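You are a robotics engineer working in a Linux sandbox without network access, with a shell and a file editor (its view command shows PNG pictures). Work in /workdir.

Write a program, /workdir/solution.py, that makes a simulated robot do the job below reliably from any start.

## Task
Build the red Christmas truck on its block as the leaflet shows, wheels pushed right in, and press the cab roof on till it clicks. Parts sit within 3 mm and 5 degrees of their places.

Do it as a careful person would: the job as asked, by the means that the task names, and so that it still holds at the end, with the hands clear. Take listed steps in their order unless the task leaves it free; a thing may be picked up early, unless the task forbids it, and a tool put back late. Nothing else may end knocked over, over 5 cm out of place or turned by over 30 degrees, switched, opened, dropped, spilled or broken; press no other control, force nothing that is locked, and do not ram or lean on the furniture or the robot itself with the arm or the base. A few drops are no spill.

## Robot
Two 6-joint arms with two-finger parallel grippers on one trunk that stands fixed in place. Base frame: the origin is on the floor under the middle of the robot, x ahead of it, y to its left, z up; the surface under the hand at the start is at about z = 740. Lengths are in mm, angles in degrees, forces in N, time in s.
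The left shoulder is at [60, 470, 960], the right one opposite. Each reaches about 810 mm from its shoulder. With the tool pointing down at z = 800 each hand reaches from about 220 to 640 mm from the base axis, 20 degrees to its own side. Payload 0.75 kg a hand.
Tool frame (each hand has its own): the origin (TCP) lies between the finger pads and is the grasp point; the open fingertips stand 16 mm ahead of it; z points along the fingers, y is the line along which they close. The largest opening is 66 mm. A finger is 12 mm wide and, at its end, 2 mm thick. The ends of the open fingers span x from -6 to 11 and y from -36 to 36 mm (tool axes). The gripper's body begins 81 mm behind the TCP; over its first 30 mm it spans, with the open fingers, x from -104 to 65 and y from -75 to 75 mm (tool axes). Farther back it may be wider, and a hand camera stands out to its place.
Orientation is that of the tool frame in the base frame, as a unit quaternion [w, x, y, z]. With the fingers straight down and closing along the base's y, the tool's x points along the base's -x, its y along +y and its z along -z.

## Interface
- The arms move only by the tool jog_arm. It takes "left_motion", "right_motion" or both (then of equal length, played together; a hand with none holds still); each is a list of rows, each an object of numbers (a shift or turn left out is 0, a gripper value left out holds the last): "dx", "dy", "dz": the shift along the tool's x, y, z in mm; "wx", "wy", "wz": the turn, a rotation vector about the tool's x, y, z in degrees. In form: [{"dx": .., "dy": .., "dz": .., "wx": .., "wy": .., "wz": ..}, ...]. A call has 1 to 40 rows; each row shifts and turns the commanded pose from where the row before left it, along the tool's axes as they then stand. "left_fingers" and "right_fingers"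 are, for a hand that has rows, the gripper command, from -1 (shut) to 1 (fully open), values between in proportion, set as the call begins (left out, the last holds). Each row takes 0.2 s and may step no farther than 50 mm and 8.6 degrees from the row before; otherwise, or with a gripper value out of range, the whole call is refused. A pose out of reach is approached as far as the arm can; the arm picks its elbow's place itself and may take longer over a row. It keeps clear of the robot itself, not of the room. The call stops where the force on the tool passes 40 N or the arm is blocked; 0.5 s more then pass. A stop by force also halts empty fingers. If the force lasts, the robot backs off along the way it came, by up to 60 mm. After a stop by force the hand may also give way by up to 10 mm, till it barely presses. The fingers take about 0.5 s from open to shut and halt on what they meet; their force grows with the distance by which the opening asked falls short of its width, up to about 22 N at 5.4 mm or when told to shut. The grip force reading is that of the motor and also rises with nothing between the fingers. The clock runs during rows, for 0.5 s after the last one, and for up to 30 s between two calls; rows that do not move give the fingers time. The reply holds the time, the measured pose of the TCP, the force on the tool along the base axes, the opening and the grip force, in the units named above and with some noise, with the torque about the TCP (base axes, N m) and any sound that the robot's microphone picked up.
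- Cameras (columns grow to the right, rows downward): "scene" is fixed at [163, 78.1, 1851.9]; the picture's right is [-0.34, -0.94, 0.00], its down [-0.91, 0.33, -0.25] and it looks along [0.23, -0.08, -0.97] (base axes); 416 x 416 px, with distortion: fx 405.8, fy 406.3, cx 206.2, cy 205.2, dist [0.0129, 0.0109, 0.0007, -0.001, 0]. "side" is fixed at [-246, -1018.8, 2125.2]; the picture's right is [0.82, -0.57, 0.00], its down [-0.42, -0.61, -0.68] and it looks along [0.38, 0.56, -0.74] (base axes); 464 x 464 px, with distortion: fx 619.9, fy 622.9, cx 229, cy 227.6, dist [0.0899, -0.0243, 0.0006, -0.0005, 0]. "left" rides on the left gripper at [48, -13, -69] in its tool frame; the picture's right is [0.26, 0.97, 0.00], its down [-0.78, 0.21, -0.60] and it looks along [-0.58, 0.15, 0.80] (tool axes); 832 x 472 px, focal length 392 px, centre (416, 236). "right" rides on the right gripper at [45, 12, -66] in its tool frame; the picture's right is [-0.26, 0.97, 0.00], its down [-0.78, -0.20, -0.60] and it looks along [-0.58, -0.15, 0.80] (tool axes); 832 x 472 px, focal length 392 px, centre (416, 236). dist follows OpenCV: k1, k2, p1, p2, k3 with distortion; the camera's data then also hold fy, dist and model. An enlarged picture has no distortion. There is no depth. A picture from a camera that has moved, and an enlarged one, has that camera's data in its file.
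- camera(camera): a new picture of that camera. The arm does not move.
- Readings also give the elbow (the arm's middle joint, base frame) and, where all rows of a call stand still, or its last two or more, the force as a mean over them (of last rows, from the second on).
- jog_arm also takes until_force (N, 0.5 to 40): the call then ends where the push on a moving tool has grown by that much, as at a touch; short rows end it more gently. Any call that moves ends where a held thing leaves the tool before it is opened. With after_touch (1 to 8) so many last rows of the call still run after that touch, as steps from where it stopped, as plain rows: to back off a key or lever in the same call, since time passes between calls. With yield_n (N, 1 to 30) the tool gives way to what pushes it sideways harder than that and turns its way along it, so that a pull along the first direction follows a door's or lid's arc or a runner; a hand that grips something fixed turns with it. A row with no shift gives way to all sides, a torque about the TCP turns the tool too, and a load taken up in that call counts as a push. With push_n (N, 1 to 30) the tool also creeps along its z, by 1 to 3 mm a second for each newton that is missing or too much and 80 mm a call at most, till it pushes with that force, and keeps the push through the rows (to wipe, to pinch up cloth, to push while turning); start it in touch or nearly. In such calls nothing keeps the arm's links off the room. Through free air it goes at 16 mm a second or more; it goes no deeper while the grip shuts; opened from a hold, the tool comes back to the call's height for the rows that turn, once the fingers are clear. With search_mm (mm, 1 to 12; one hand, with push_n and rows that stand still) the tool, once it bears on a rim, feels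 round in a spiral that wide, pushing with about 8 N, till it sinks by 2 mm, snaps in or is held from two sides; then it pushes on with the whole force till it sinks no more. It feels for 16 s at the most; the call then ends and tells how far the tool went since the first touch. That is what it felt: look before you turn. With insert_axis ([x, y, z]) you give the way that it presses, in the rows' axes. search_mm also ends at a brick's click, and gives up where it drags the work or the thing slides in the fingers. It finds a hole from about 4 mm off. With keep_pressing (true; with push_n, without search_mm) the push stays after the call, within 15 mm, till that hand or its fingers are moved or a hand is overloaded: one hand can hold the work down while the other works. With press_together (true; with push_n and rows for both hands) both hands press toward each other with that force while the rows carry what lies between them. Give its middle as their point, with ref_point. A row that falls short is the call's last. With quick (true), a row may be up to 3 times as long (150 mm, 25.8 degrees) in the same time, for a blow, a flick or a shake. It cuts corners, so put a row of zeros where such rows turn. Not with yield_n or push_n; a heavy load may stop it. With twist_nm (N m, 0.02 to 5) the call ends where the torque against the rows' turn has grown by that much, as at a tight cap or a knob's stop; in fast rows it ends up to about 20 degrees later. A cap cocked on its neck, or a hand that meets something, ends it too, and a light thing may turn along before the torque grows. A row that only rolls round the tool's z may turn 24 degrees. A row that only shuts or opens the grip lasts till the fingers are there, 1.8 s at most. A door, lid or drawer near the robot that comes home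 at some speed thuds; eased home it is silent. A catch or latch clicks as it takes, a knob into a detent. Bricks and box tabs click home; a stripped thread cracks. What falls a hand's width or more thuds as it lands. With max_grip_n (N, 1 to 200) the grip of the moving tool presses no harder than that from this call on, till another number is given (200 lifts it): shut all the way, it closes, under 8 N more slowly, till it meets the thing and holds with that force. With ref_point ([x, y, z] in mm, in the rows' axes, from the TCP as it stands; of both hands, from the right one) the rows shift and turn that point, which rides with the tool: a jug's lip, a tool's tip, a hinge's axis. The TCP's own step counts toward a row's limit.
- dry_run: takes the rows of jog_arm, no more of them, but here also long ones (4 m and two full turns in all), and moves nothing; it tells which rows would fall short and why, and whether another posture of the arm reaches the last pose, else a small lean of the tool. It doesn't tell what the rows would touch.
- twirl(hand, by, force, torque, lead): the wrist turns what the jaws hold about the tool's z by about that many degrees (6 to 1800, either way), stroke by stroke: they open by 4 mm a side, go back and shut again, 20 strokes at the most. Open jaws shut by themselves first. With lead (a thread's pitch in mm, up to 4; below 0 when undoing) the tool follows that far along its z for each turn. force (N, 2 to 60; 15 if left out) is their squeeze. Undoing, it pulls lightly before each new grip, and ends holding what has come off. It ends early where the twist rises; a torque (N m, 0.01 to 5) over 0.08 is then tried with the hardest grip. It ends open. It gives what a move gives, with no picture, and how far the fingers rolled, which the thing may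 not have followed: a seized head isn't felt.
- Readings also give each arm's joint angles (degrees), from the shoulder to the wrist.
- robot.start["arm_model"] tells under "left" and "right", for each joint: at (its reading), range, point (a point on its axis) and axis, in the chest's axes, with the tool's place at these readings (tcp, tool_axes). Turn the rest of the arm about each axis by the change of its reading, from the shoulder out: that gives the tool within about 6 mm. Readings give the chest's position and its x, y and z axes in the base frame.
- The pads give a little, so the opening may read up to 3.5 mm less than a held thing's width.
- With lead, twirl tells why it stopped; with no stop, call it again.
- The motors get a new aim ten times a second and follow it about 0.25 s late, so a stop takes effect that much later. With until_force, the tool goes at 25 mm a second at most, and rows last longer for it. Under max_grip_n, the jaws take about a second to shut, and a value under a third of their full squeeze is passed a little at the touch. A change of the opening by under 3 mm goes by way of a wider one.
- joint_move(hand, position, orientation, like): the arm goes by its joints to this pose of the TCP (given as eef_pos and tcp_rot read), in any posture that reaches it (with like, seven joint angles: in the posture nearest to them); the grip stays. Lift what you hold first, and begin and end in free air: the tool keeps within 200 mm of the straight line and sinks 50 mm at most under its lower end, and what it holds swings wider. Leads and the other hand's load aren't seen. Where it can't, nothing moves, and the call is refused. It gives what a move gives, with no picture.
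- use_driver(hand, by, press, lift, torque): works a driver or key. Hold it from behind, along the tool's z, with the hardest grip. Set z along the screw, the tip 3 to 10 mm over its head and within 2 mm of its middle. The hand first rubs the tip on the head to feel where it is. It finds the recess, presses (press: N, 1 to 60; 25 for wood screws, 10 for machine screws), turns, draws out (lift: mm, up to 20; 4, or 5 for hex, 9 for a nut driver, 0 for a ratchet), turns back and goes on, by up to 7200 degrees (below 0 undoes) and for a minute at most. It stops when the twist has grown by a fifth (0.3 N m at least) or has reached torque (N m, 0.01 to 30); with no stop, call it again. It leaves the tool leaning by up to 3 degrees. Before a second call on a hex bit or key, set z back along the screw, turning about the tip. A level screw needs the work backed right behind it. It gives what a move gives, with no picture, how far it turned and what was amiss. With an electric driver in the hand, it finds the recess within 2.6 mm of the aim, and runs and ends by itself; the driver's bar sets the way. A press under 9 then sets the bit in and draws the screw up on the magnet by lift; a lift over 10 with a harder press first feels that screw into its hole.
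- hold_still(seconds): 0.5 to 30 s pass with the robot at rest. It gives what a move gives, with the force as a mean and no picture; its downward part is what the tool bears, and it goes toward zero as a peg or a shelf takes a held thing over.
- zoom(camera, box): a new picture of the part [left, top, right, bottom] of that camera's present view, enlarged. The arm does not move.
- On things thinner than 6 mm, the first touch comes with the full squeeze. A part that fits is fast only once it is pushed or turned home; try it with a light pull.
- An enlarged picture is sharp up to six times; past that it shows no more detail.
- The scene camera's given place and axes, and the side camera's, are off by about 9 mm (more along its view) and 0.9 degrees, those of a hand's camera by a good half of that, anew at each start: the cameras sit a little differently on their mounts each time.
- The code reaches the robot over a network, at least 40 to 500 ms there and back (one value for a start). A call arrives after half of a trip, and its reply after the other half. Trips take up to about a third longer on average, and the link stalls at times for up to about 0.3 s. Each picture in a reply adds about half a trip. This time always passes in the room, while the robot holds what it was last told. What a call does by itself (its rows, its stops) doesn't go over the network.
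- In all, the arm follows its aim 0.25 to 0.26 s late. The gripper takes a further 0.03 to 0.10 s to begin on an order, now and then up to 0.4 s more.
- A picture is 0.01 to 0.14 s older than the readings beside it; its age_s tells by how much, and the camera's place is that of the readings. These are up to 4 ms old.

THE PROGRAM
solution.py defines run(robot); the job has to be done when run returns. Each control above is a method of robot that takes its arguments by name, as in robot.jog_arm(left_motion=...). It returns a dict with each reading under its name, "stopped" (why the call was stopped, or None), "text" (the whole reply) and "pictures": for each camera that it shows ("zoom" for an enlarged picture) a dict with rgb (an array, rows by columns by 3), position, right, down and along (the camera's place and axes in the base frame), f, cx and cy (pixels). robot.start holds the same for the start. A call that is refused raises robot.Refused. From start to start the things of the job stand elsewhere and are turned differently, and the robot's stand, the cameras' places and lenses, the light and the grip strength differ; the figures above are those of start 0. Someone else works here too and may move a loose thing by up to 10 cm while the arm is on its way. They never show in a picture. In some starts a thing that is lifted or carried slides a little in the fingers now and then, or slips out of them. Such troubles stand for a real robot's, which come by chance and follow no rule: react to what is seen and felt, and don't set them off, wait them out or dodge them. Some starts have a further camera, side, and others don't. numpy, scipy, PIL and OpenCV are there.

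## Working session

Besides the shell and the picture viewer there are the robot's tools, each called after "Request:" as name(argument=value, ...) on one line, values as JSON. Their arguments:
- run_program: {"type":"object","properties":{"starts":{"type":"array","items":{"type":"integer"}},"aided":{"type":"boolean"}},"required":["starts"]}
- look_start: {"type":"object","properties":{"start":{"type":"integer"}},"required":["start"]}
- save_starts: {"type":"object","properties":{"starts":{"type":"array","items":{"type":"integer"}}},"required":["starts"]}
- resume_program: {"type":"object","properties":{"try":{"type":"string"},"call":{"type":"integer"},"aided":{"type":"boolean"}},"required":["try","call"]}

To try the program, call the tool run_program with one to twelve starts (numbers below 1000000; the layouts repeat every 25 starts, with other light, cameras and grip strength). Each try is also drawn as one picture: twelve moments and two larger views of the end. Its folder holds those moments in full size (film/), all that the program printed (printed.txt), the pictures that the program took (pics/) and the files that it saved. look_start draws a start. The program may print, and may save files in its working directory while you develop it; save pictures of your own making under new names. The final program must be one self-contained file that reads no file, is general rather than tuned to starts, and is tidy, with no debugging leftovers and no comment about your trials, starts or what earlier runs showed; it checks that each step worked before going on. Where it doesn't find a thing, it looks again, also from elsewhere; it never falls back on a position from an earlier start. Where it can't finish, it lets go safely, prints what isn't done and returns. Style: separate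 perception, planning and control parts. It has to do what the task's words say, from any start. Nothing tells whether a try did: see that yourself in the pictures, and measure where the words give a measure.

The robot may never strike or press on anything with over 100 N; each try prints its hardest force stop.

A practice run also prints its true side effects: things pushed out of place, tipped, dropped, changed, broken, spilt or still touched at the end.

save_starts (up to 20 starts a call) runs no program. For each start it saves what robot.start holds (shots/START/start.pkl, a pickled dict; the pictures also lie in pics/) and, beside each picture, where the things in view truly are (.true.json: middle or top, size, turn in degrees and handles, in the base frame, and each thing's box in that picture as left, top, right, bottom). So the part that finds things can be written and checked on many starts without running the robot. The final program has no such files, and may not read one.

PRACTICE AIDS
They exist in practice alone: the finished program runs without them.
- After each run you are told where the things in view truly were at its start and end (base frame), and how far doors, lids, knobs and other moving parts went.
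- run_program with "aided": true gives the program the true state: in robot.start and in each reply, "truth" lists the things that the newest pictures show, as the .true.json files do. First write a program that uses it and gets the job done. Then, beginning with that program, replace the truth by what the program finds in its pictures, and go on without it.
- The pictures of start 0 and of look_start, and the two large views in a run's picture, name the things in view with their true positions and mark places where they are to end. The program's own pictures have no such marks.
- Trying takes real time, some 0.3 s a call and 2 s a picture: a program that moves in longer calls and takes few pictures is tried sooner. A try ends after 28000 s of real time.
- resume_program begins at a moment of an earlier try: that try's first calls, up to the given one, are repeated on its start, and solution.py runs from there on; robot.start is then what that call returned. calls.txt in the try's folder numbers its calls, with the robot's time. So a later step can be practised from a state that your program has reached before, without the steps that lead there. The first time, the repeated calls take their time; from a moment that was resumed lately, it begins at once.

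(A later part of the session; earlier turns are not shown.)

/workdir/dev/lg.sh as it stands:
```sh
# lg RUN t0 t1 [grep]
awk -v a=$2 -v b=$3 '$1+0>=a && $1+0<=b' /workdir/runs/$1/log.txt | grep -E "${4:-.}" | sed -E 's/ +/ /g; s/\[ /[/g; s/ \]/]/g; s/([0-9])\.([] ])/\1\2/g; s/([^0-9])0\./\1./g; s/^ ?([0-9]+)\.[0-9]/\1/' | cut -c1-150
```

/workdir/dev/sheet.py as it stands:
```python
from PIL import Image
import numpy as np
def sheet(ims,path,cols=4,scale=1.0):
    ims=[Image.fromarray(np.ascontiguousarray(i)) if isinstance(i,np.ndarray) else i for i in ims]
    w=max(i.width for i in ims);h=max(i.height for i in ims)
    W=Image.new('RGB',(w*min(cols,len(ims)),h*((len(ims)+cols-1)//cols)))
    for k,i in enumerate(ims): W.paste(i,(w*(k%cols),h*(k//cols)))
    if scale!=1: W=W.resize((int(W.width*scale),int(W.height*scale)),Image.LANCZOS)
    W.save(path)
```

```bash
cd /workdir && cat src/60_control.py
```

```text
# ======================================================================================
# Control
# ======================================================================================

class Mishap(Exception):
    """A step went wrong; the message tells how."""


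def sag_and_friction(chain, joints):
    """By how much each joint's command must lead it to bear the arm, and how much more to move it."""
    waist, shoulder, elbow = joints[:3] * RAD
    tool = chain.forward(joints)
    outward = tool[:2, 2] @ (np.cos(waist), np.sin(waist))
    on_elbow = 3.38 * np.sin(shoulder + elbow) + 0.75 * outward
    on_shoulder = 5.85 * np.sin(shoulder) + on_elbow
    on_wrist = chain.axes(joints)[1][3:] @ np.cross(tool[:3, 2], Z)
    return (np.r_[0, -0.166 * on_shoulder, -0.14 * on_elbow, on_wrist * (0.58, 0.15, 0)],
            np.array([0.1, 0.2 + 0.08 * abs(on_shoulder), 0.24, 0.03, 0.03, 0.06]))


class Arm:
    """Moves one hand so that its soft joints end up where they are wanted."""

    FAR_OFF = 9
    ROW = ("dx", "dy", "dz", "wx", "wy", "wz")
    GIVE = 1 / np.array([43, 265, 227, 78, 90, 10.4]) / RAD

    def __init__(self, robot, world, hand):
        self.robot, self.world, self.hand = robot, world, hand
        self.reply = robot.start
        self.aim, self.aim_is_known = None, False
        self.extra_lead, self.trim = np.zeros((2, 6)), np.zeros(6)
        self.wanted = hand.joints
        self.heard_click = False

    def _give(self, joints, force, point=(0, 0, 0)):
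        """The lead of each joint with which a point of the tool exerts this force."""
        force = force @ self.hand.model.forward(joints)[:3, :3]
        jacobian = self.hand.chain.jacobian(joints)
        return self.GIVE * (force @ jacobian[:3] / RAD + np.cross(point, force) @ jacobian[3:]) / 1000

    def _lead(self, joints, sense):
        sag, friction = sag_and_friction(self.hand.chain, joints)
        if self.hand.held:
            load = self._give(joints, WEIGHTS.get(self.hand.held.kind, 0.2) * Z)
            sag, friction = sag + load, friction + np.abs(load) * (0, 0.55, 0.2, 0, 0, 0)
        falling, rising = self.extra_lead
        return sag + sense * friction + (rising + falling) / 2 + sense * (rising - falling) / 2

    def _take(self, reply):
        self.reply = reply
        for hand in self.world.hands:
            hand.take(reply)
        self.heard_click |= bool(re.search(r"heard:.*(snap|click)", reply["text"]))
        if reply["stopped"]:
            self.aim_is_known, self.wanted = False, self.hand.joints
            raise Mishap(f"the {self.hand.side} arm was stopped: {reply['stopped']}")

    def _anchor(self):
        """Rows are relative, so the robot's commanded pose is first set to a known one."""
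        hand = self.hand
        self.aim = hand.chain.forward(hand.joints + self._lead(hand.joints, 0))
        quaternion = np.roll(Rotation.from_matrix(self.aim[:3, :3]).as_quat(), 1)
        try:
            reply = self.robot.joint_move(hand=hand.side, position=self.aim[:3, 3].tolist(),
                                          orientation=quaternion.tolist(),
                                          like=list(self.reply[f"{hand.side}_joint angles"]))
            self.aim_is_known = not reply["stopped"]
        except self.robot.Refused:
            pass

    def _rows(self, commands):
        for target in self.hand.chain.forward(np.array(commands)):
            distance, turning = gap(self.aim, target)
            for left in range(int(max(distance / 46, turning / 8.3)) + 1, 0, -1):
                twist = twist_between(self.aim, target) / left
                twist = np.r_[twist[:3].round(1), twist[3:].round(2)]
                self.aim = twisted(self.aim, twist)
                yield dict(zip(self.ROW, twist.tolist()))

    def _jog(self, rows, opening=None, **options):
        side = self.hand.side
        if opening is not None:
            options[f"{side}_fingers"] = float(np.clip(2 * opening / WIDEST - 1, -1, 1))
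        for first in range(0, len(rows), 40):
            self._take(self.robot.jog_arm(**{f"{side}_motion": rows[first:first + 40]}, **options))

    def follow(self, postures, opening=None, free=True, exact=False, start=None):
        """Runs through these joint readings, one to a row. A free move refines the leads.

        The first row takes up the friction and the last one lets some of it go. The robot ignores
        what is left of an aim below a millimetre, so an exact move shakes the roll all along,
        which makes it work each aim out afresh.
        """
        if not self.aim_is_known:
            self._anchor()
        if free:
            self.trim = np.zeros(6)
        postures = np.vstack([self.hand.joints if start is None else start, postures])
        self.wanted = postures[-1]
        senses = np.clip(np.diff(postures, axis=0) / 0.01, -1, 1)
        commands = [joints + self._lead(joints, sense) for joints, sense in zip(postures, [senses[0], *senses])]
        commands += commands[-1:] * (round(np.interp(self.wanted[2], (25, 50), (9, 3))) if exact else 1)
        commands += [self.wanted + self._lead(self.wanted, (0.7, 0.5, 0.7, 1, 1, 1) * senses[-1])]
        commands = np.array(commands) + self.trim
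        if exact:
            commands[:-1, 5] += 1.3 * (-1) ** np.arange(len(commands) - 1)
        self._jog(list(self._rows(commands)), opening)
        if free and self.miss() > self.FAR_OFF:
            self.aim_is_known = False
        elif free and exact:
            miss = np.clip(self.wanted - self.hand.joints, -0.4, 0.4)
            share = (0.3 + 0.15 * np.outer((-1, 1), senses[-1])) * np.abs(senses[-1])
            self.extra_lead = np.clip(self.extra_lead + share * miss, -0.6, 0.6)

    def miss(self):
        return gap(self.hand.model.forward(self.wanted), self.hand.tool.pose)[0]

    def travel(self, route, opening=None):
        """Follows a planned route at a brisk pace that eases off at both ends."""
        fine = np.vstack([np.linspace(a, b, int(np.abs(b - a).max()) + 2)
                          for a, b in zip(route, route[1:])])
        tools = self.hand.chain.forward(fine)
        twists = twist_between(tools[:-1], tools[1:])
        run = np.r_[0, np.cumsum(np.maximum(norm(twists[:, :3], axis=1) / 34, norm(twists[:, 3:], axis=1) / 7))]
        pace = np.ones(int(run[-1]) + 3)
        pace[[0, -1]] = 0.4
        marks = np.cumsum(pace) * run[-1] / pace.sum()
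        self.follow(np.stack([np.interp(marks, run, column) for column in fine.T], 1), opening)

    def postures(self, tools):
        if np.ndim(tools) == 3:
            return np.array([self.postures(tool) for tool in tools])
        joints, spare = self.hand.model.inverse(tools, ease=True)
        if spare < -1:
            raise Mishap(f"the {self.hand.side} arm can't reach")
        return joints

    def line(self, goal, step=10, opening=None, free=True, exact=False):
        """Moves the tool straight to a pose."""
        here = self.hand.tool.pose
        distance, turning = gap(here, goal)
        count = int(max(distance / step, turning / (0.5 * step))) + 1
        self.follow(self.postures([blend(here, goal, (k + 1) / count) for k in range(count)]),
                    opening, free, exact)

    def land(self, goal, way, points):
        """Brings these points of the tool in line with their goals, as seen along `way`.

        Short run-ups set the joints' friction; the wrist, which has none, trims what is left.
        """
        hand = self.hand
        joints, back = self.postures([goal, pose(-3 * way) @ goal])
        least = (0.15, 0.15, 0.15, 0.3, 0.3, 0.5)
        run_up = np.where(joints > back, 1, -1) * np.maximum(np.abs(joints - back), least)
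        self.wanted = joints

        def miss():
            offset = apply(hand.tool.pose, points) - apply(goal, points)
            return offset - np.outer(offset @ way, way)

        for _ in range(3):
            self.follow([joints - run_up, joints - 1.2 * run_up, joints - run_up / 2, joints], exact=True)
            if norm(miss(), axis=1).max() < 1.2 and abs(self.lag(way)) < 1.5:
                break
        for _ in range(2):
            if norm(miss(), axis=1).max() > 0.3:
                nudged = hand.model.forward(hand.joints + 0.1 * np.eye(6)[3:])
                slopes = (apply_all(nudged, points) - apply(hand.tool.pose, points)) / 0.1
                slopes = (slopes - 0.7 * (slopes @ way)[..., None] * way).reshape(3, -1)
                self.trim[3:] -= np.linalg.solve(slopes @ slopes.T + 0.6 * np.eye(3), slopes @ miss().ravel())
                self.follow([joints], free=False, exact=True, start=joints - 0.006 * np.sign(run_up))

    def lag(self, way):
        return (self.hand.model.forward(self.wanted) - self.hand.tool.pose)[:3, 3] @ way

    def creep(self, goal, lag=4, exact=False):
        """Goes on to a pose in short stages. Tells whether it got there without being held up."""
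        start = self.hand.model.forward(self.wanted)
        distance = gap(start, goal)[0]
        stages = int(distance / 10) + 1
        rows = int(distance / stages / (1.1 if exact else 2.5)) + 1
        for shares in np.linspace(0, 1, rows * stages + 1)[1:].reshape(stages, rows):
            self.follow(self.postures([blend(start, goal, share) for share in shares]),
                        free=False, exact=exact, start=self.wanted)
            if self.lag(unit(goal[:3, 3] - start[:3, 3])) > lag:
                return False
        return True

    def push(self, force, point):
        """Leans on what a point of the tool touches, through the give of the joints, and eases off."""
        joints = self.hand.joints
        lead = self._give(joints, force, point)
        self.follow([joints + share * lead for share in (0.4, 0.8, 1)], free=False)
        self.relax()

    def drag(self, shift, most=35):
        """Slides what the fingers bear on, with as much force as it takes, up to `most`.

        The waist is so soft that its lead must be capped, or the robot would take the arm for blocked.
        """
        goal, opening, force = pose(shift) @ self.hand.tool.pose, self.hand.opening, -Z
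        while abs(self.hand.opening - opening) < 3 and norm(force) < most:
            left = (goal - self.hand.tool.pose)[:3, 3] * (1, 1, 0)
            if left @ unit(shift) < 5:
                break
            stage = pose(left * (min(1, 7 / norm(left)) - 1)) @ goal
            joints = self.postures(stage)
            lead = self._give(joints, force, PAD)
            cap = 66 / norm((stage[:3, 3] - self.hand.model.shoulder)[:2]) / RAD
            lead[0] = np.clip(lead[0], -cap, cap)
            self.follow(np.linspace(self.wanted, joints + lead, 3)[1:], free=False, start=self.wanted)
            force = force + 0.2 * (stage - self.hand.tool.pose)[:3, 3] * (1, 1, 0)
        self.follow(np.linspace(self.wanted, self.hand.joints, 3)[1:], free=False, start=self.wanted)

    def relax(self):
        self.follow([self.hand.joints], free=False)

    def set_fingers(self, opening, rows=2, **options):
        self._jog([{"dx": 0.0}] * rows, opening, **options)

    def grip(self):
        self.set_fingers(0, max_grip_n=8)
        self.set_fingers(0, 1, max_grip_n=200)
```

```bash
cd /workdir && bash dev/lg.sh 027_start57 440 520; ls runs/027_start57 | head -5; ls runs/027_start57/film; grep -n "" runs/027_start57/calls.txt | awk -F'[ :]+' '$0' | sed -n 235,275p | cut -c1-140; cat dev/show.py dev/crop.py; cat src/26_bench.py; grep -n "def chassis_shape" -A18 src/25_kit.py; grep -n "def tree_shape" -A10 src/25_kit.py
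```

```text
447 L44 view b.82 t.1 c.77/.4 True .72/1.6 [-.3 -4.4 -.2 2.5 -.7 -1.8]
447 misfit check rear right wheel [6.2 .2 3.1]
447 PRESS rear right wheel
453 L45 _touch b.81 t.4 c.83/.4 
461 creep True [4.7 -3.8 1.7]
475 L46 view b.82 t.2 c.77/.4 True .74/1.9 [-0 1.7 -.2 2.3 .3 0]
475 misfit check rear right wheel [.2 .1 2.3]
475 CK 193
490 L47 view b.84 t.7 c.80/.3 True .80/.3 [-0 0 0 0 0 .1]
502 L48 draw_board b.84 t.3 c.82/.4 
511 grip 7.8 [1 .8 .1]
L001_survey.jpg
L002_get_ready.jpg
L003_get_ready.jpg
L004_view.jpg
L005_pick.jpg
00_0s.png
01_51s.png
02_77s.png
03_122s.png
04_160s.png
05_224s.png
06_281s.png
07_402s.png
08_503s.png
09_690s.png
10_812s.png
11_904s.png
235:235 563.4 s zoom
236:236 579.4 s jog_arm
237:237 579.7 s camera
238:238 589.2 s jog_arm
239:239 591.5 s jog_arm
240:240 591.9 s camera
241:241 595.0 s jog_arm
242:242 597.7 s jog_arm
243:243 599.8 s jog_arm
244:244 600.9 s jog_arm
245:245 602.4 s jog_arm
246:246 604.6 s jog_arm
247:247 607.3 s jog_arm
248:248 607.6 s camera
249:249 611.1 s jog_arm
250:250 611.5 s camera
251:251 614.9 s jog_arm
252:252 617.6 s jog_arm
253:253 619.6 s jog_arm
254:254 620.7 s jog_arm
255:255 622.2 s jog_arm
256:256 624.4 s jog_arm
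257:257 627.1 s jog_arm
258:258 627.4 s camera
259:259 630.8 s jog_arm
260:260 631.2 s camera
261:261 634.5 s jog_arm
262:262 637.1 s jog_arm
263:263 639.4 s jog_arm
264:264 640.5 s jog_arm
265:265 641.8 s jog_arm
266:266 644.0 s jog_arm
267:267 646.7 s jog_arm
268:268 647.0 s camera
269:269 650.4 s jog_arm
270:270 650.8 s camera
271:271 654.0 s jog_arm
272:272 656.9 s jog_arm
273:273 659.0 s jog_arm
274:274 660.0 s jog_arm
275:275 661.3 s jog_arm
import sys,glob,os
sys.path.insert(0,'/workdir/dev')
from sheet import sheet
from PIL import Image
if os.path.exists('/tmp/a.png'): os.remove('/tmp/a.png')
d=sys.argv[1]; sc=float(sys.argv[2]); ims=[Image.open(glob.glob(f'/workdir/runs/{d}/L{int(n):03}_*')[0]) for n in sys.argv[3:]]
sheet(ims,'/tmp/a.png',2 if sc>.55 else 3,sc)
# crop.py x0 y0 x1 y1 scale run:n run:n ...
import sys,glob,os,cv2,numpy as np
x0,y0,x1,y1=map(int,sys.argv[1:5]); k=float(sys.argv[5]); ims=[]
for a in sys.argv[6:]:
    if ':' in a: d,a=a.split(':')
    ims.append(cv2.resize(cv2.imread(glob.glob(f'/workdir/runs/{d}/L{int(a):03}_*')[0])[y0:y1,x0:x1],None,fx=k,fy=k,interpolation=cv2.INTER_CUBIC))
n=max(1,min(len(ims),1600//ims[0].shape[1])); ims+=[0*ims[0]]*(-len(ims)%n)
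cv2.imwrite('/tmp/a.png',np.vstack([np.hstack(ims[i:i+n]) for i in range(0,len(ims),n)]))


def gripper_shape(camera_y):
    """The gripper behind its fingers: bar, motor, wrist and the two cameras."""
    bracket = [(x, y, z) for y in (-24, 24)
               for x, z in ((-34, -118), (-34, -139), (-70, -143), (-108, -121), (-100, -99))]
    return Shape([box((-2.5, 0, -91), (45, 152, 24), ROBOT), box((1, 0, -102), (72, 40, 4), ROBOT),
                  box((-8, 0, -120), (54, 50, 36), ROBOT), Solid(bracket, ROBOT),
                  box((35, camera_y, -89), (34, 10, 10), ROBOT),
                  box((54, camera_y, -79), (24, 24, 26), ROBOT, bevel=5),
                  lathe((0, 0, 0), -Z, [(138, 25), (148, 36), (235, 38)], ROBOT, sides=10)])


def link_shape(length, radius):
    return Shape([lathe((0, 0, 0), Z, [(-radius, radius), (length, radius)], ROBOT, sides=8)])


def table_shape():
    return Shape([box((184, 120, -19), (800, 1200, 20), TABLE)])


def platform_shape():
    """What the arms stand on, in the robot's base frame, with the margin that the robot keeps."""
    return Shape([box((0, 0, 800), (366, 1200, 100), ROBOT)])


def divider_shape():
    return Shape([box((0, 0, 26.5), (210, 6, 53), WOOD), box((0, 0, 6), (100, 30, 12), SHADE)])


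def leaflet_shape():
    return Shape([Solid([(x, y, z) for y in (-210, 210) for x, z in ((-95, 0), (95, 0), (0, 281))],
                        WHITE)])
26:def chassis_shape():
27-    solids = [box((0, 0, -9.9), (263.8, 84, 19.8), SLATE),
28-              box((-135, 0, -11.5), (5.6, 83.8, 12.5), WHITE, bevel=1.2),
29-              patch((-122, 0, 0), Z, (7, 47.1, 0)), patch((122, 0, 0), Z, (7, 55, 0))]
30-    solids += [peg((x, 0, 0), 3.95, 12.1) for x in (-100, -64)]
31-    solids += [spot((x, 0, 0), Z, 11.7, TYRE) for x in (46, 98)]
32-    for side in (1, -1):
33-        solids += [peg((-17, side * 22, 0), 3.95, 12.1)]
34-        solids += [peg((x, side * 35, 0), 2.95, 12.1) for x in (30, 114)]
35-        solids += [spot((x, side * 42, -9), side * Y, 4.2) for x in (-82, 72)]
36-    return Shape(solids)
37-
38-
39-def wheel_shape():
40-    return Shape([lathe((0, 0, 0), -Y, [(0, 21), (2, 23), (12, 23), (14, 21)], TYRE, sides=32),
41-                  peg((0, 0, 0), 3.9, 22, Y),
42-                  spot((0, -14, 0), -Y, 15, WHITE, 0.3), spot((0, -14, 0), -Y, 8.3, RED, 0.8)])
43-
44-
93:def tree_shape():
94-    tiers = ([(24, 19), (32, 19), (50, 9.2)], [(46, 16.5), (54, 16.5), (72, 7.4)],
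95-             [(68.5, 12.5), (79, 12.5), (100, 2)])
96-    return Shape([lathe((0, 0, 0), Z, [(0, 10.8), (24, 10.8)], BARK)]
97-                 + [lathe((0, 0, 0), Z, tier, GREEN) for tier in tiers])
98-
99-
100-def finger_corners(side, levels):
101-    return [(x, side * y, z) for z, xs, ys in levels for x in xs for y in ys]
102-
103-
```

View /workdir/runs/027_start57/film.png

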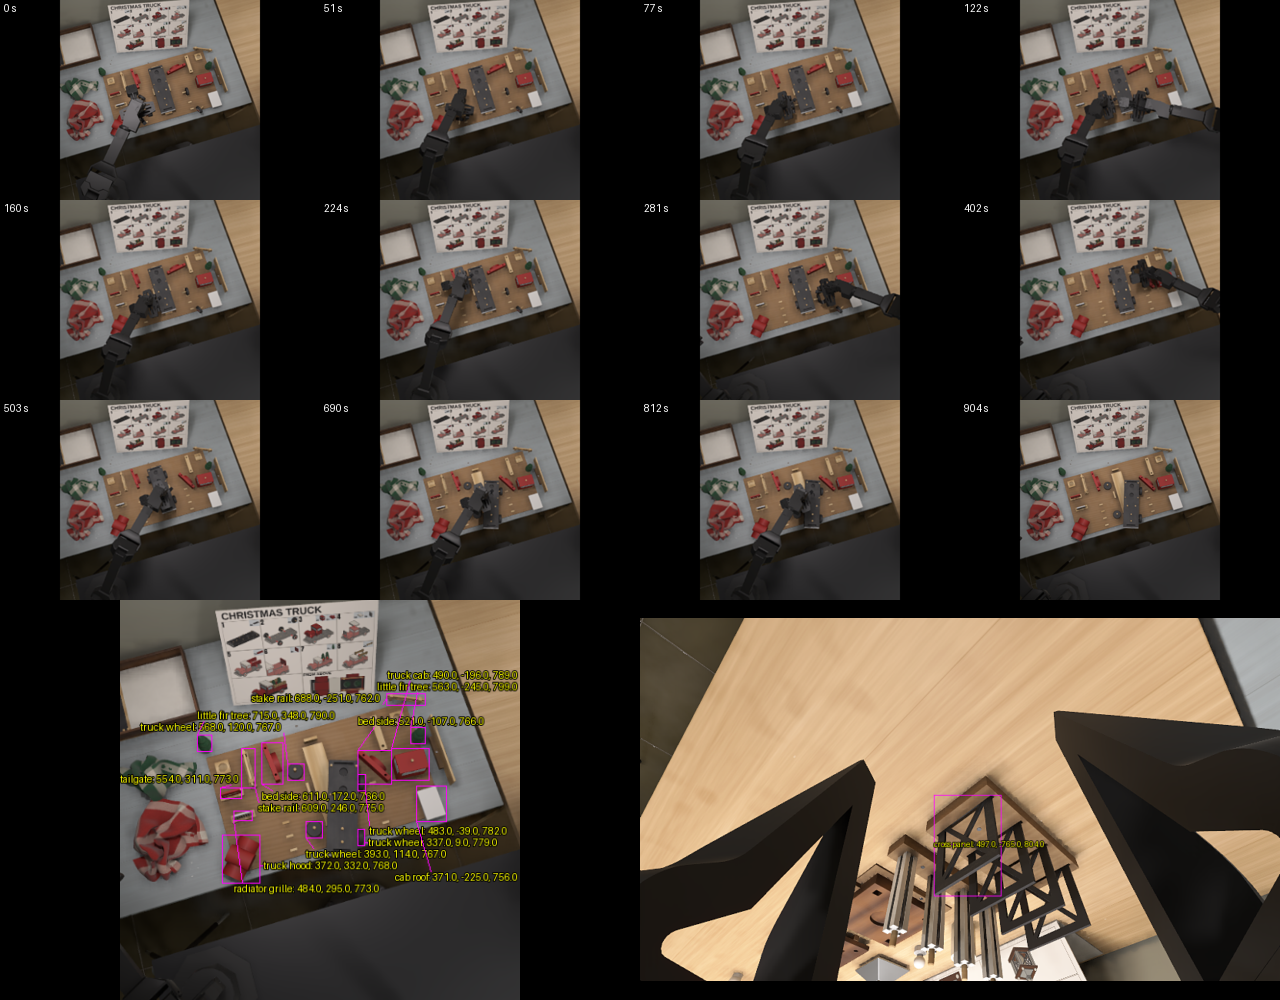

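```bash
cd /workdir && sed -n 1,25p src/25_kit.py; sed -n 45,92p src/25_kit.py; sed -n 100,109p src/25_kit.py; cat dev/hook.py | cut -c1-260
```

```text
# The kit. All poses are given in the frame of the board: its origin is the middle of the
# board's top, x runs from the truck's nose to its tail. A part's own origin is the middle of the
# face with which it sits on the truck, and its axes are those of the truck.

def board_shape():
    solids = [box((0, 0, -4.25), (349.6, 609.6, 8.5), BOARD), box((0, 0, 8), (200, 60, 16), SHADE)]
    for side in (1, -1):
        solids += [box((x, side * 135, 3), (6.7, 19.7, 6), WOOD) for x in (-155, -115, -75, -35)]
        solids += [box((130, side * 265, 4.45), (39.6, 39.6, 8.9), WOOD),
                   box((100, side * 195, 8.95), (107.6, 19.6, 17.9), WOOD),
                   box((-5, side * 47, 10.9), (39.6, 7.8, 21.8), WOOD)]
        solids += [spot((x, side * 195, 17.9), Z, 4.1, SHADE) for x in (58, 142)]
    solids += [box((x, 0, 10.9), (7.8, 39.6, 21.8), WOOD) for x in (-143.5, 137.5)]
    for x, y in ((-25, 245), (45, 260)):
        solids += [box((x, y, 5.95), (21.7, 67.6, 11.9), WOOD),
                   patch((x, y, 11.9), Z, (8, 58.2, 0), SHADE)]
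    return Shape(solids)


def peg(foot, radius, height, axis=Z):
    return lathe(foot, axis, [(0, radius), (height - 1, radius), (height, radius - 1)], WOOD, sides=16)


def fender(near, far):
    a = np.linspace(-66.7, 66.7, 11) * RAD
    return [Solid([(r * np.sin(b), y, r * np.cos(b) - 10) for b in pair for y in (near, far)
                   for r in (28, 34)], RED) for pair in zip(a, a[1:])]


def hood_shape():
    a = np.linspace(0, np.pi, 19)
    section = [(24.9, 0), (-24.9, 0), *zip(24.9 * np.cos(a), 24 + 13.5 * np.sin(a))]
    return Shape([Solid([(x, y, z) for x in (-34.85, 34.85) for y, z in section], RED)]
                 + fender(24.9, 57.9) + fender(-24.9, -57.9))


def cab_shape():
    solids = [box((0, 0, 36), (56, 84, 72), RED, bevel=1.5), peg((0, 0, 72), 4, 8)]
    for side in (1, -1):
        solids += [patch((side * 28, 0, 54.5), side * X, (0, 68, 24), GLASS),
                   patch((0, side * 42, 54.5), side * Y, (40, 0, 24), GLASS)]
    return Shape(solids)


def roof_shape():
    return Shape([box((0, 0, 7), (57.4, 87.4, 14), WHITE, bevel=1.8), spot((0, 0, 0), -Z, 4.2, SLATE)])


def grille_shape():
    return Shape([box((0, 0, 22), (5.9, 45.7, 44), WHITE, bevel=0.6)]
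                 + [patch((side * 2.95, y, 23), side * X, (0, 3, 30), TYRE)
                    for y in np.linspace(-16, 16, 6) for side in (1, -1)])


def tailgate_shape():
    return Shape([box((0, 0, 22), (5.9, 53.8, 44), RED, bevel=0.6)]
                 + [patch((side * 2.95, 0, 22), side * X, (0, 46, 5), WHITE) for side in (1, -1)])


def bed_side_shape():
    return Shape([box((0, 0, 17), (115.8, 13.8, 34), RED)] + fender(-6.9, -22.9)
                 + [spot((x, 0, 34), Z, 3.5, DARK_RED) for x in (-42, 42)])


def rail_shape():
    solids = [box((0, 0, z), (111.6, 5.8, 9.7), WOOD) for z in (11, 24)]
    for x in (-42, 42):
        solids += [box((x, 0, 16.8), (9.6, 11.6, 29.8), WOOD), peg((x, 0, 1.9), 3, 13.9, -Z)]
    return Shape(solids)


def finger_corners(side, levels):
    return [(x, side * y, z) for z, xs, ys in levels for x in xs for y in ys]


def finger_shape(side, margin=0.0):
    """One finger in tool axes, shut. It is a wedge whose inner face leans in towards the tip."""
    m = margin
    wedge = [(16 + m, (-1.1 - m, 8.9 + m), (-m, 1.6 + m)), (-45, (-22.8 - m, 20.8 + m), (5.9 - m, 28.8 + m))]
    root = [wedge[1], (-53, (-29, 26), (6, 32)), (-62, (-29, 26), (6, 33)), (-81, (-23, 19), (8, 33))]
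    return Shape([Solid(finger_corners(side, levels), ROBOT) for levels in (wedge, root)])
# development logging, appended to the sources
import time as _t, sys as _s, traceback as _tb, glob, json
_s.path.insert(0,'/workdir/dev')
np.set_printoptions(precision=1,suppress=True,linewidth=170)
exec('def overlay'+open('/workdir/dev/lib.py').read().split('def overlay')[1].split('def plot')[0])
exec('NAMES'+open('/workdir/dev/plan.py').read().split('NAMES',1)[1].split('if __name__')[0])
_log=open('log.txt','w'); _G={'t':0,'n':0}
def say(*a): print(f"{_G['t']:6.1f}",re.sub(r' +',' ',' '.join(map(str,a))),file=_log,flush=True)
def wrap(cls,name):
    def deco(g):
        f=getattr(cls,name); setattr(cls,name,lambda s,*a,**k:g(f,s,*a,**k))
    return deco
@wrap(Arm,'_take')
def _(f,s,r):
    _G['t']=r['time']; odd=[l for l in r['text'].split('\n') if l and not l.startswith(('time:','left_','right_','chest','left joints allow','right joints allow','stops so far'))]
    if odd: say('  TEXT',odd)
    return f(s,r)
@wrap(Arm,'follow')
def _(f,s,*a,**k):
    f(s,*a,**k)
    if not s.aim_is_known: say('  OFF',s.miss(),s.wanted,s.hand.joints,s.reply[s.hand.side+'_contact_force'])
@wrap(Arm,'creep')
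def _(f,s,g,**k):
    r=f(s,g,**k); say('  creep',r,(s.hand.tool.pose-g)[:3,3]); return r
@wrap(Worker,'_slide_in')
def _(f,s,*a): r=f(s,*a); say('  peck',r); return r
@wrap(World,'shift_bench')
def _(f,s,m): f(s,m); say('BENCH',m[:3,3],rotvec(m),s.bench.pose[:3,3])
@wrap(Arm,'land')
def _(f,s,g,w,p):
    f(s,g,w,p); say('  land',(apply(s.hand.tool.pose,p)-apply(g,p)).ravel())
@wrap(Arm,'grip')
def _(f,s):
    m=twist_between(s.hand.model.forward(s.wanted),s.hand.tool.pose); f(s); say('  grip',s.hand.opening,m[:3])
@wrap(Eyes,'look')
def _(f,s,h,sub=None,**k):
    T=sub.local if sub else None; ok=f(s,h,sub,**k); F=s.fit; _G['n']+=1; tag=[x.name for x in _tb.extract_stack() if x.name not in('_','<lambda>')][-1]; c=s.world.chassis
    cv2.imwrite(f"L{_G['n']:03}_{tag}.jpg",overlay(F.views[0],F.outlines,1)[...,::-1])
    say(f"  L{_G['n']} {tag} b{F.support(s.world.board)[0]:.2f} t{norm(h.model.trim[:3,3]):.1f} c{c.match or 0:.2f}/{c.doubt:.1f}",f'{ok} {sub.match or 0:.2f}/{sub.doubt:.1f} {twist_between(T,sub.local)}' if sub else ''); return ok
@wrap(Seat,'misfit')
def _(f,s,w):
    r=f(s,w); tag=_s._getframe(2).f_code.co_name
    if tag in('check','fit') and r[1]+r[2]>1e-3: say('  misfit',tag,s.name,np.array(r))
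    return r
@wrap(Worker,'press')
def _(f,s,seat): say('PRESS',seat.name); return f(s,seat)
@wrap(Mishap,'__init__')
def _(f,s,*a): say('MISHAP',*a); f(s,*a)
exec('def report'+open('/workdir/dev/sv.py').read().split('def report')[1].split('ims=[]')[0])
def _draw(W,v,tag):
    F=Fit([v],W.parts+[W.board,W.chassis,W.leaflet,W.divider],W.things,{Frame():[1]*6}); F.trace(300); [o.find_edges(3) for o in F.outlines]; _G['n']+=1
    cv2.imwrite(f"L{_G['n']:03}_{tag}.jpg",overlay(v,F.outlines,1)[...,::-1])
def _pt(p): return f"{p.name}{'?'*int(p.is_doubtful)} {p.middle.round()} up{p.pose[2,:3]} {p.match or 0:.2f}"
@wrap(Surveyor,'_find_parts')
def _(f,s,v):
    W=s.world; old=list(W.parts); save_state((W,v),f"sv{_G['n']}.pkl"); t0=_t.process_time(); f(s,v); dt=_t.process_time()-t0; _draw(W,v,'survey')
    say(f"SURVEY L{_G['n']} {dt:.0f}s",report(W,truth_of(int(os.getcwd().split('start')[-1]))) if not old else f"lost {[_pt(p) for p in old if p not in W.parts]} new {[_pt(p) for p in W.parts if p not in old]} lacks {[k.name for k in KINDS if W.lacks(k)]}")
_rc=reconsider
def reconsider(W,p,V):
    if 'robot' in _G: save_state((W,p,V),f"in{_G['n']}.pkl")
    a=_pt(p); t0=_t.process_time(); ok=_rc(W,p,V); dt=_t.process_time()-t0; [_draw(W,v,'inspect') for v in V]; say(f"INSPECT L{_G['n']} {dt:.0f}s",a,'->',_pt(p)); return ok
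_nc=next_carry
def next_carry(pl,w,seat):
    t0=_t.process_time(); r=_nc(pl,w,seat); say('==',seat.name,f'{_t.process_time()-t0:.1f}s',r and f'{r[0].name} {r[0].middle.round()} cost {r[1].cost:.0f} {describe(r[1],seat if r[2] else None)}'); return r
import pickle as _pk
REC=[]; _G['calls']=0
class _Rob:
    def __init__(s,r): s._r=r; s.start=r.start; s.Refused=r.Refused
    def __getattr__(s,n):
        f=getattr(s._r,n)
        def g(**k):
            _G['calls']+=1; return f(**k)
        return g
@wrap(Arm,'_rows')
def _(f,s,c): _G['cmd']=np.array(c); return f(s,c)
@wrap(Arm,'_jog')
def _(f,s,rows,*a,**k):
    q0=s.hand.joints
    try: f(s,rows,*a,**k)
    finally: REC.append(dict(k='jog',side=s.hand.side,t=_G['t'],q0=q0,cmd=_G.pop('cmd',None),want=s.wanted,q=s.hand.joints,F=s.reply[s.hand.side+'_contact_force'],T=s.hand.tool.pose,tag=[x.name for x in _tb.extract_stack() if x.name not in('_','<lambda>')][-6:
@wrap(Eyes,'look')
def _(f,s,h,sub=None,**k):
    ok=f(s,h,sub,**k); REC.append(dict(k='look',side=h.side,t=_G['t'],q=h.joints,T=h.tool.pose,n=_G['n'])); return ok
def _names():
    d={n:v for n,v in globals().items() if isinstance(v,type) and v.__module__==__name__}
    for i,k in enumerate(KINDS): d[f'K{i}']=k; d[f'S{i}']=k.shape
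    d['robot']=_G.get('robot'); return d
def save_state(job,path):
    ids={id(v):n for n,v in _names().items() if v is not None}
    class P(_pk.Pickler):
        def persistent_id(s,o): return ids.get(id(o))
    if hasattr(job,'eyes'): job.eyes.fit=job.eyes.last_view=None
    P(open(path,'wb')).dump(job)
def load_state(path):
    d=_names()
    class U(_pk.Unpickler):
        def persistent_load(s,n): return d[n]
    return U(open(path,'rb')).load()
@wrap(Job,'move_something')
def _(f,s,seat):
    save_state(s,f"ck{_G['calls']}.pkl"); say('CK',_G['calls']); _pk.dump(REC,open('rec.pkl','wb')); return f(s,seat)
_run=run
def run(robot):
    robot=_G['robot']=_Rob(robot)
    try:
        if 'RESUME' in globals():
            job=load_state(RESUME); job.get_ready=lambda:0; _G['calls']=int(RESUME.split('ck')[-1][:-4]); del job.get_ready; Job.get_ready=lambda s:0; job.build()
        else: _run(robot)
    except BaseException: say('CRASH',_tb.format_exc()); print('CRASH',_tb.format_exc()[-500:])
    finally:
        import resource; say('END cpu',round(_t.process_time()),'MB',resource.getrusage(0).ru_maxrss//1000); _pk.dump(REC,open('rec.pkl','wb'))
```

```bash
cd /workdir && python dev/show.py 027_start57 1.0 1 && python -c "
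from PIL import Image
im=Image.open('/tmp/a.png'); print(im.size); im.crop((0,0,im.size[0]//2,im.size[1])).save('/tmp/a.png')"
```

```text
(1317, 979)
```

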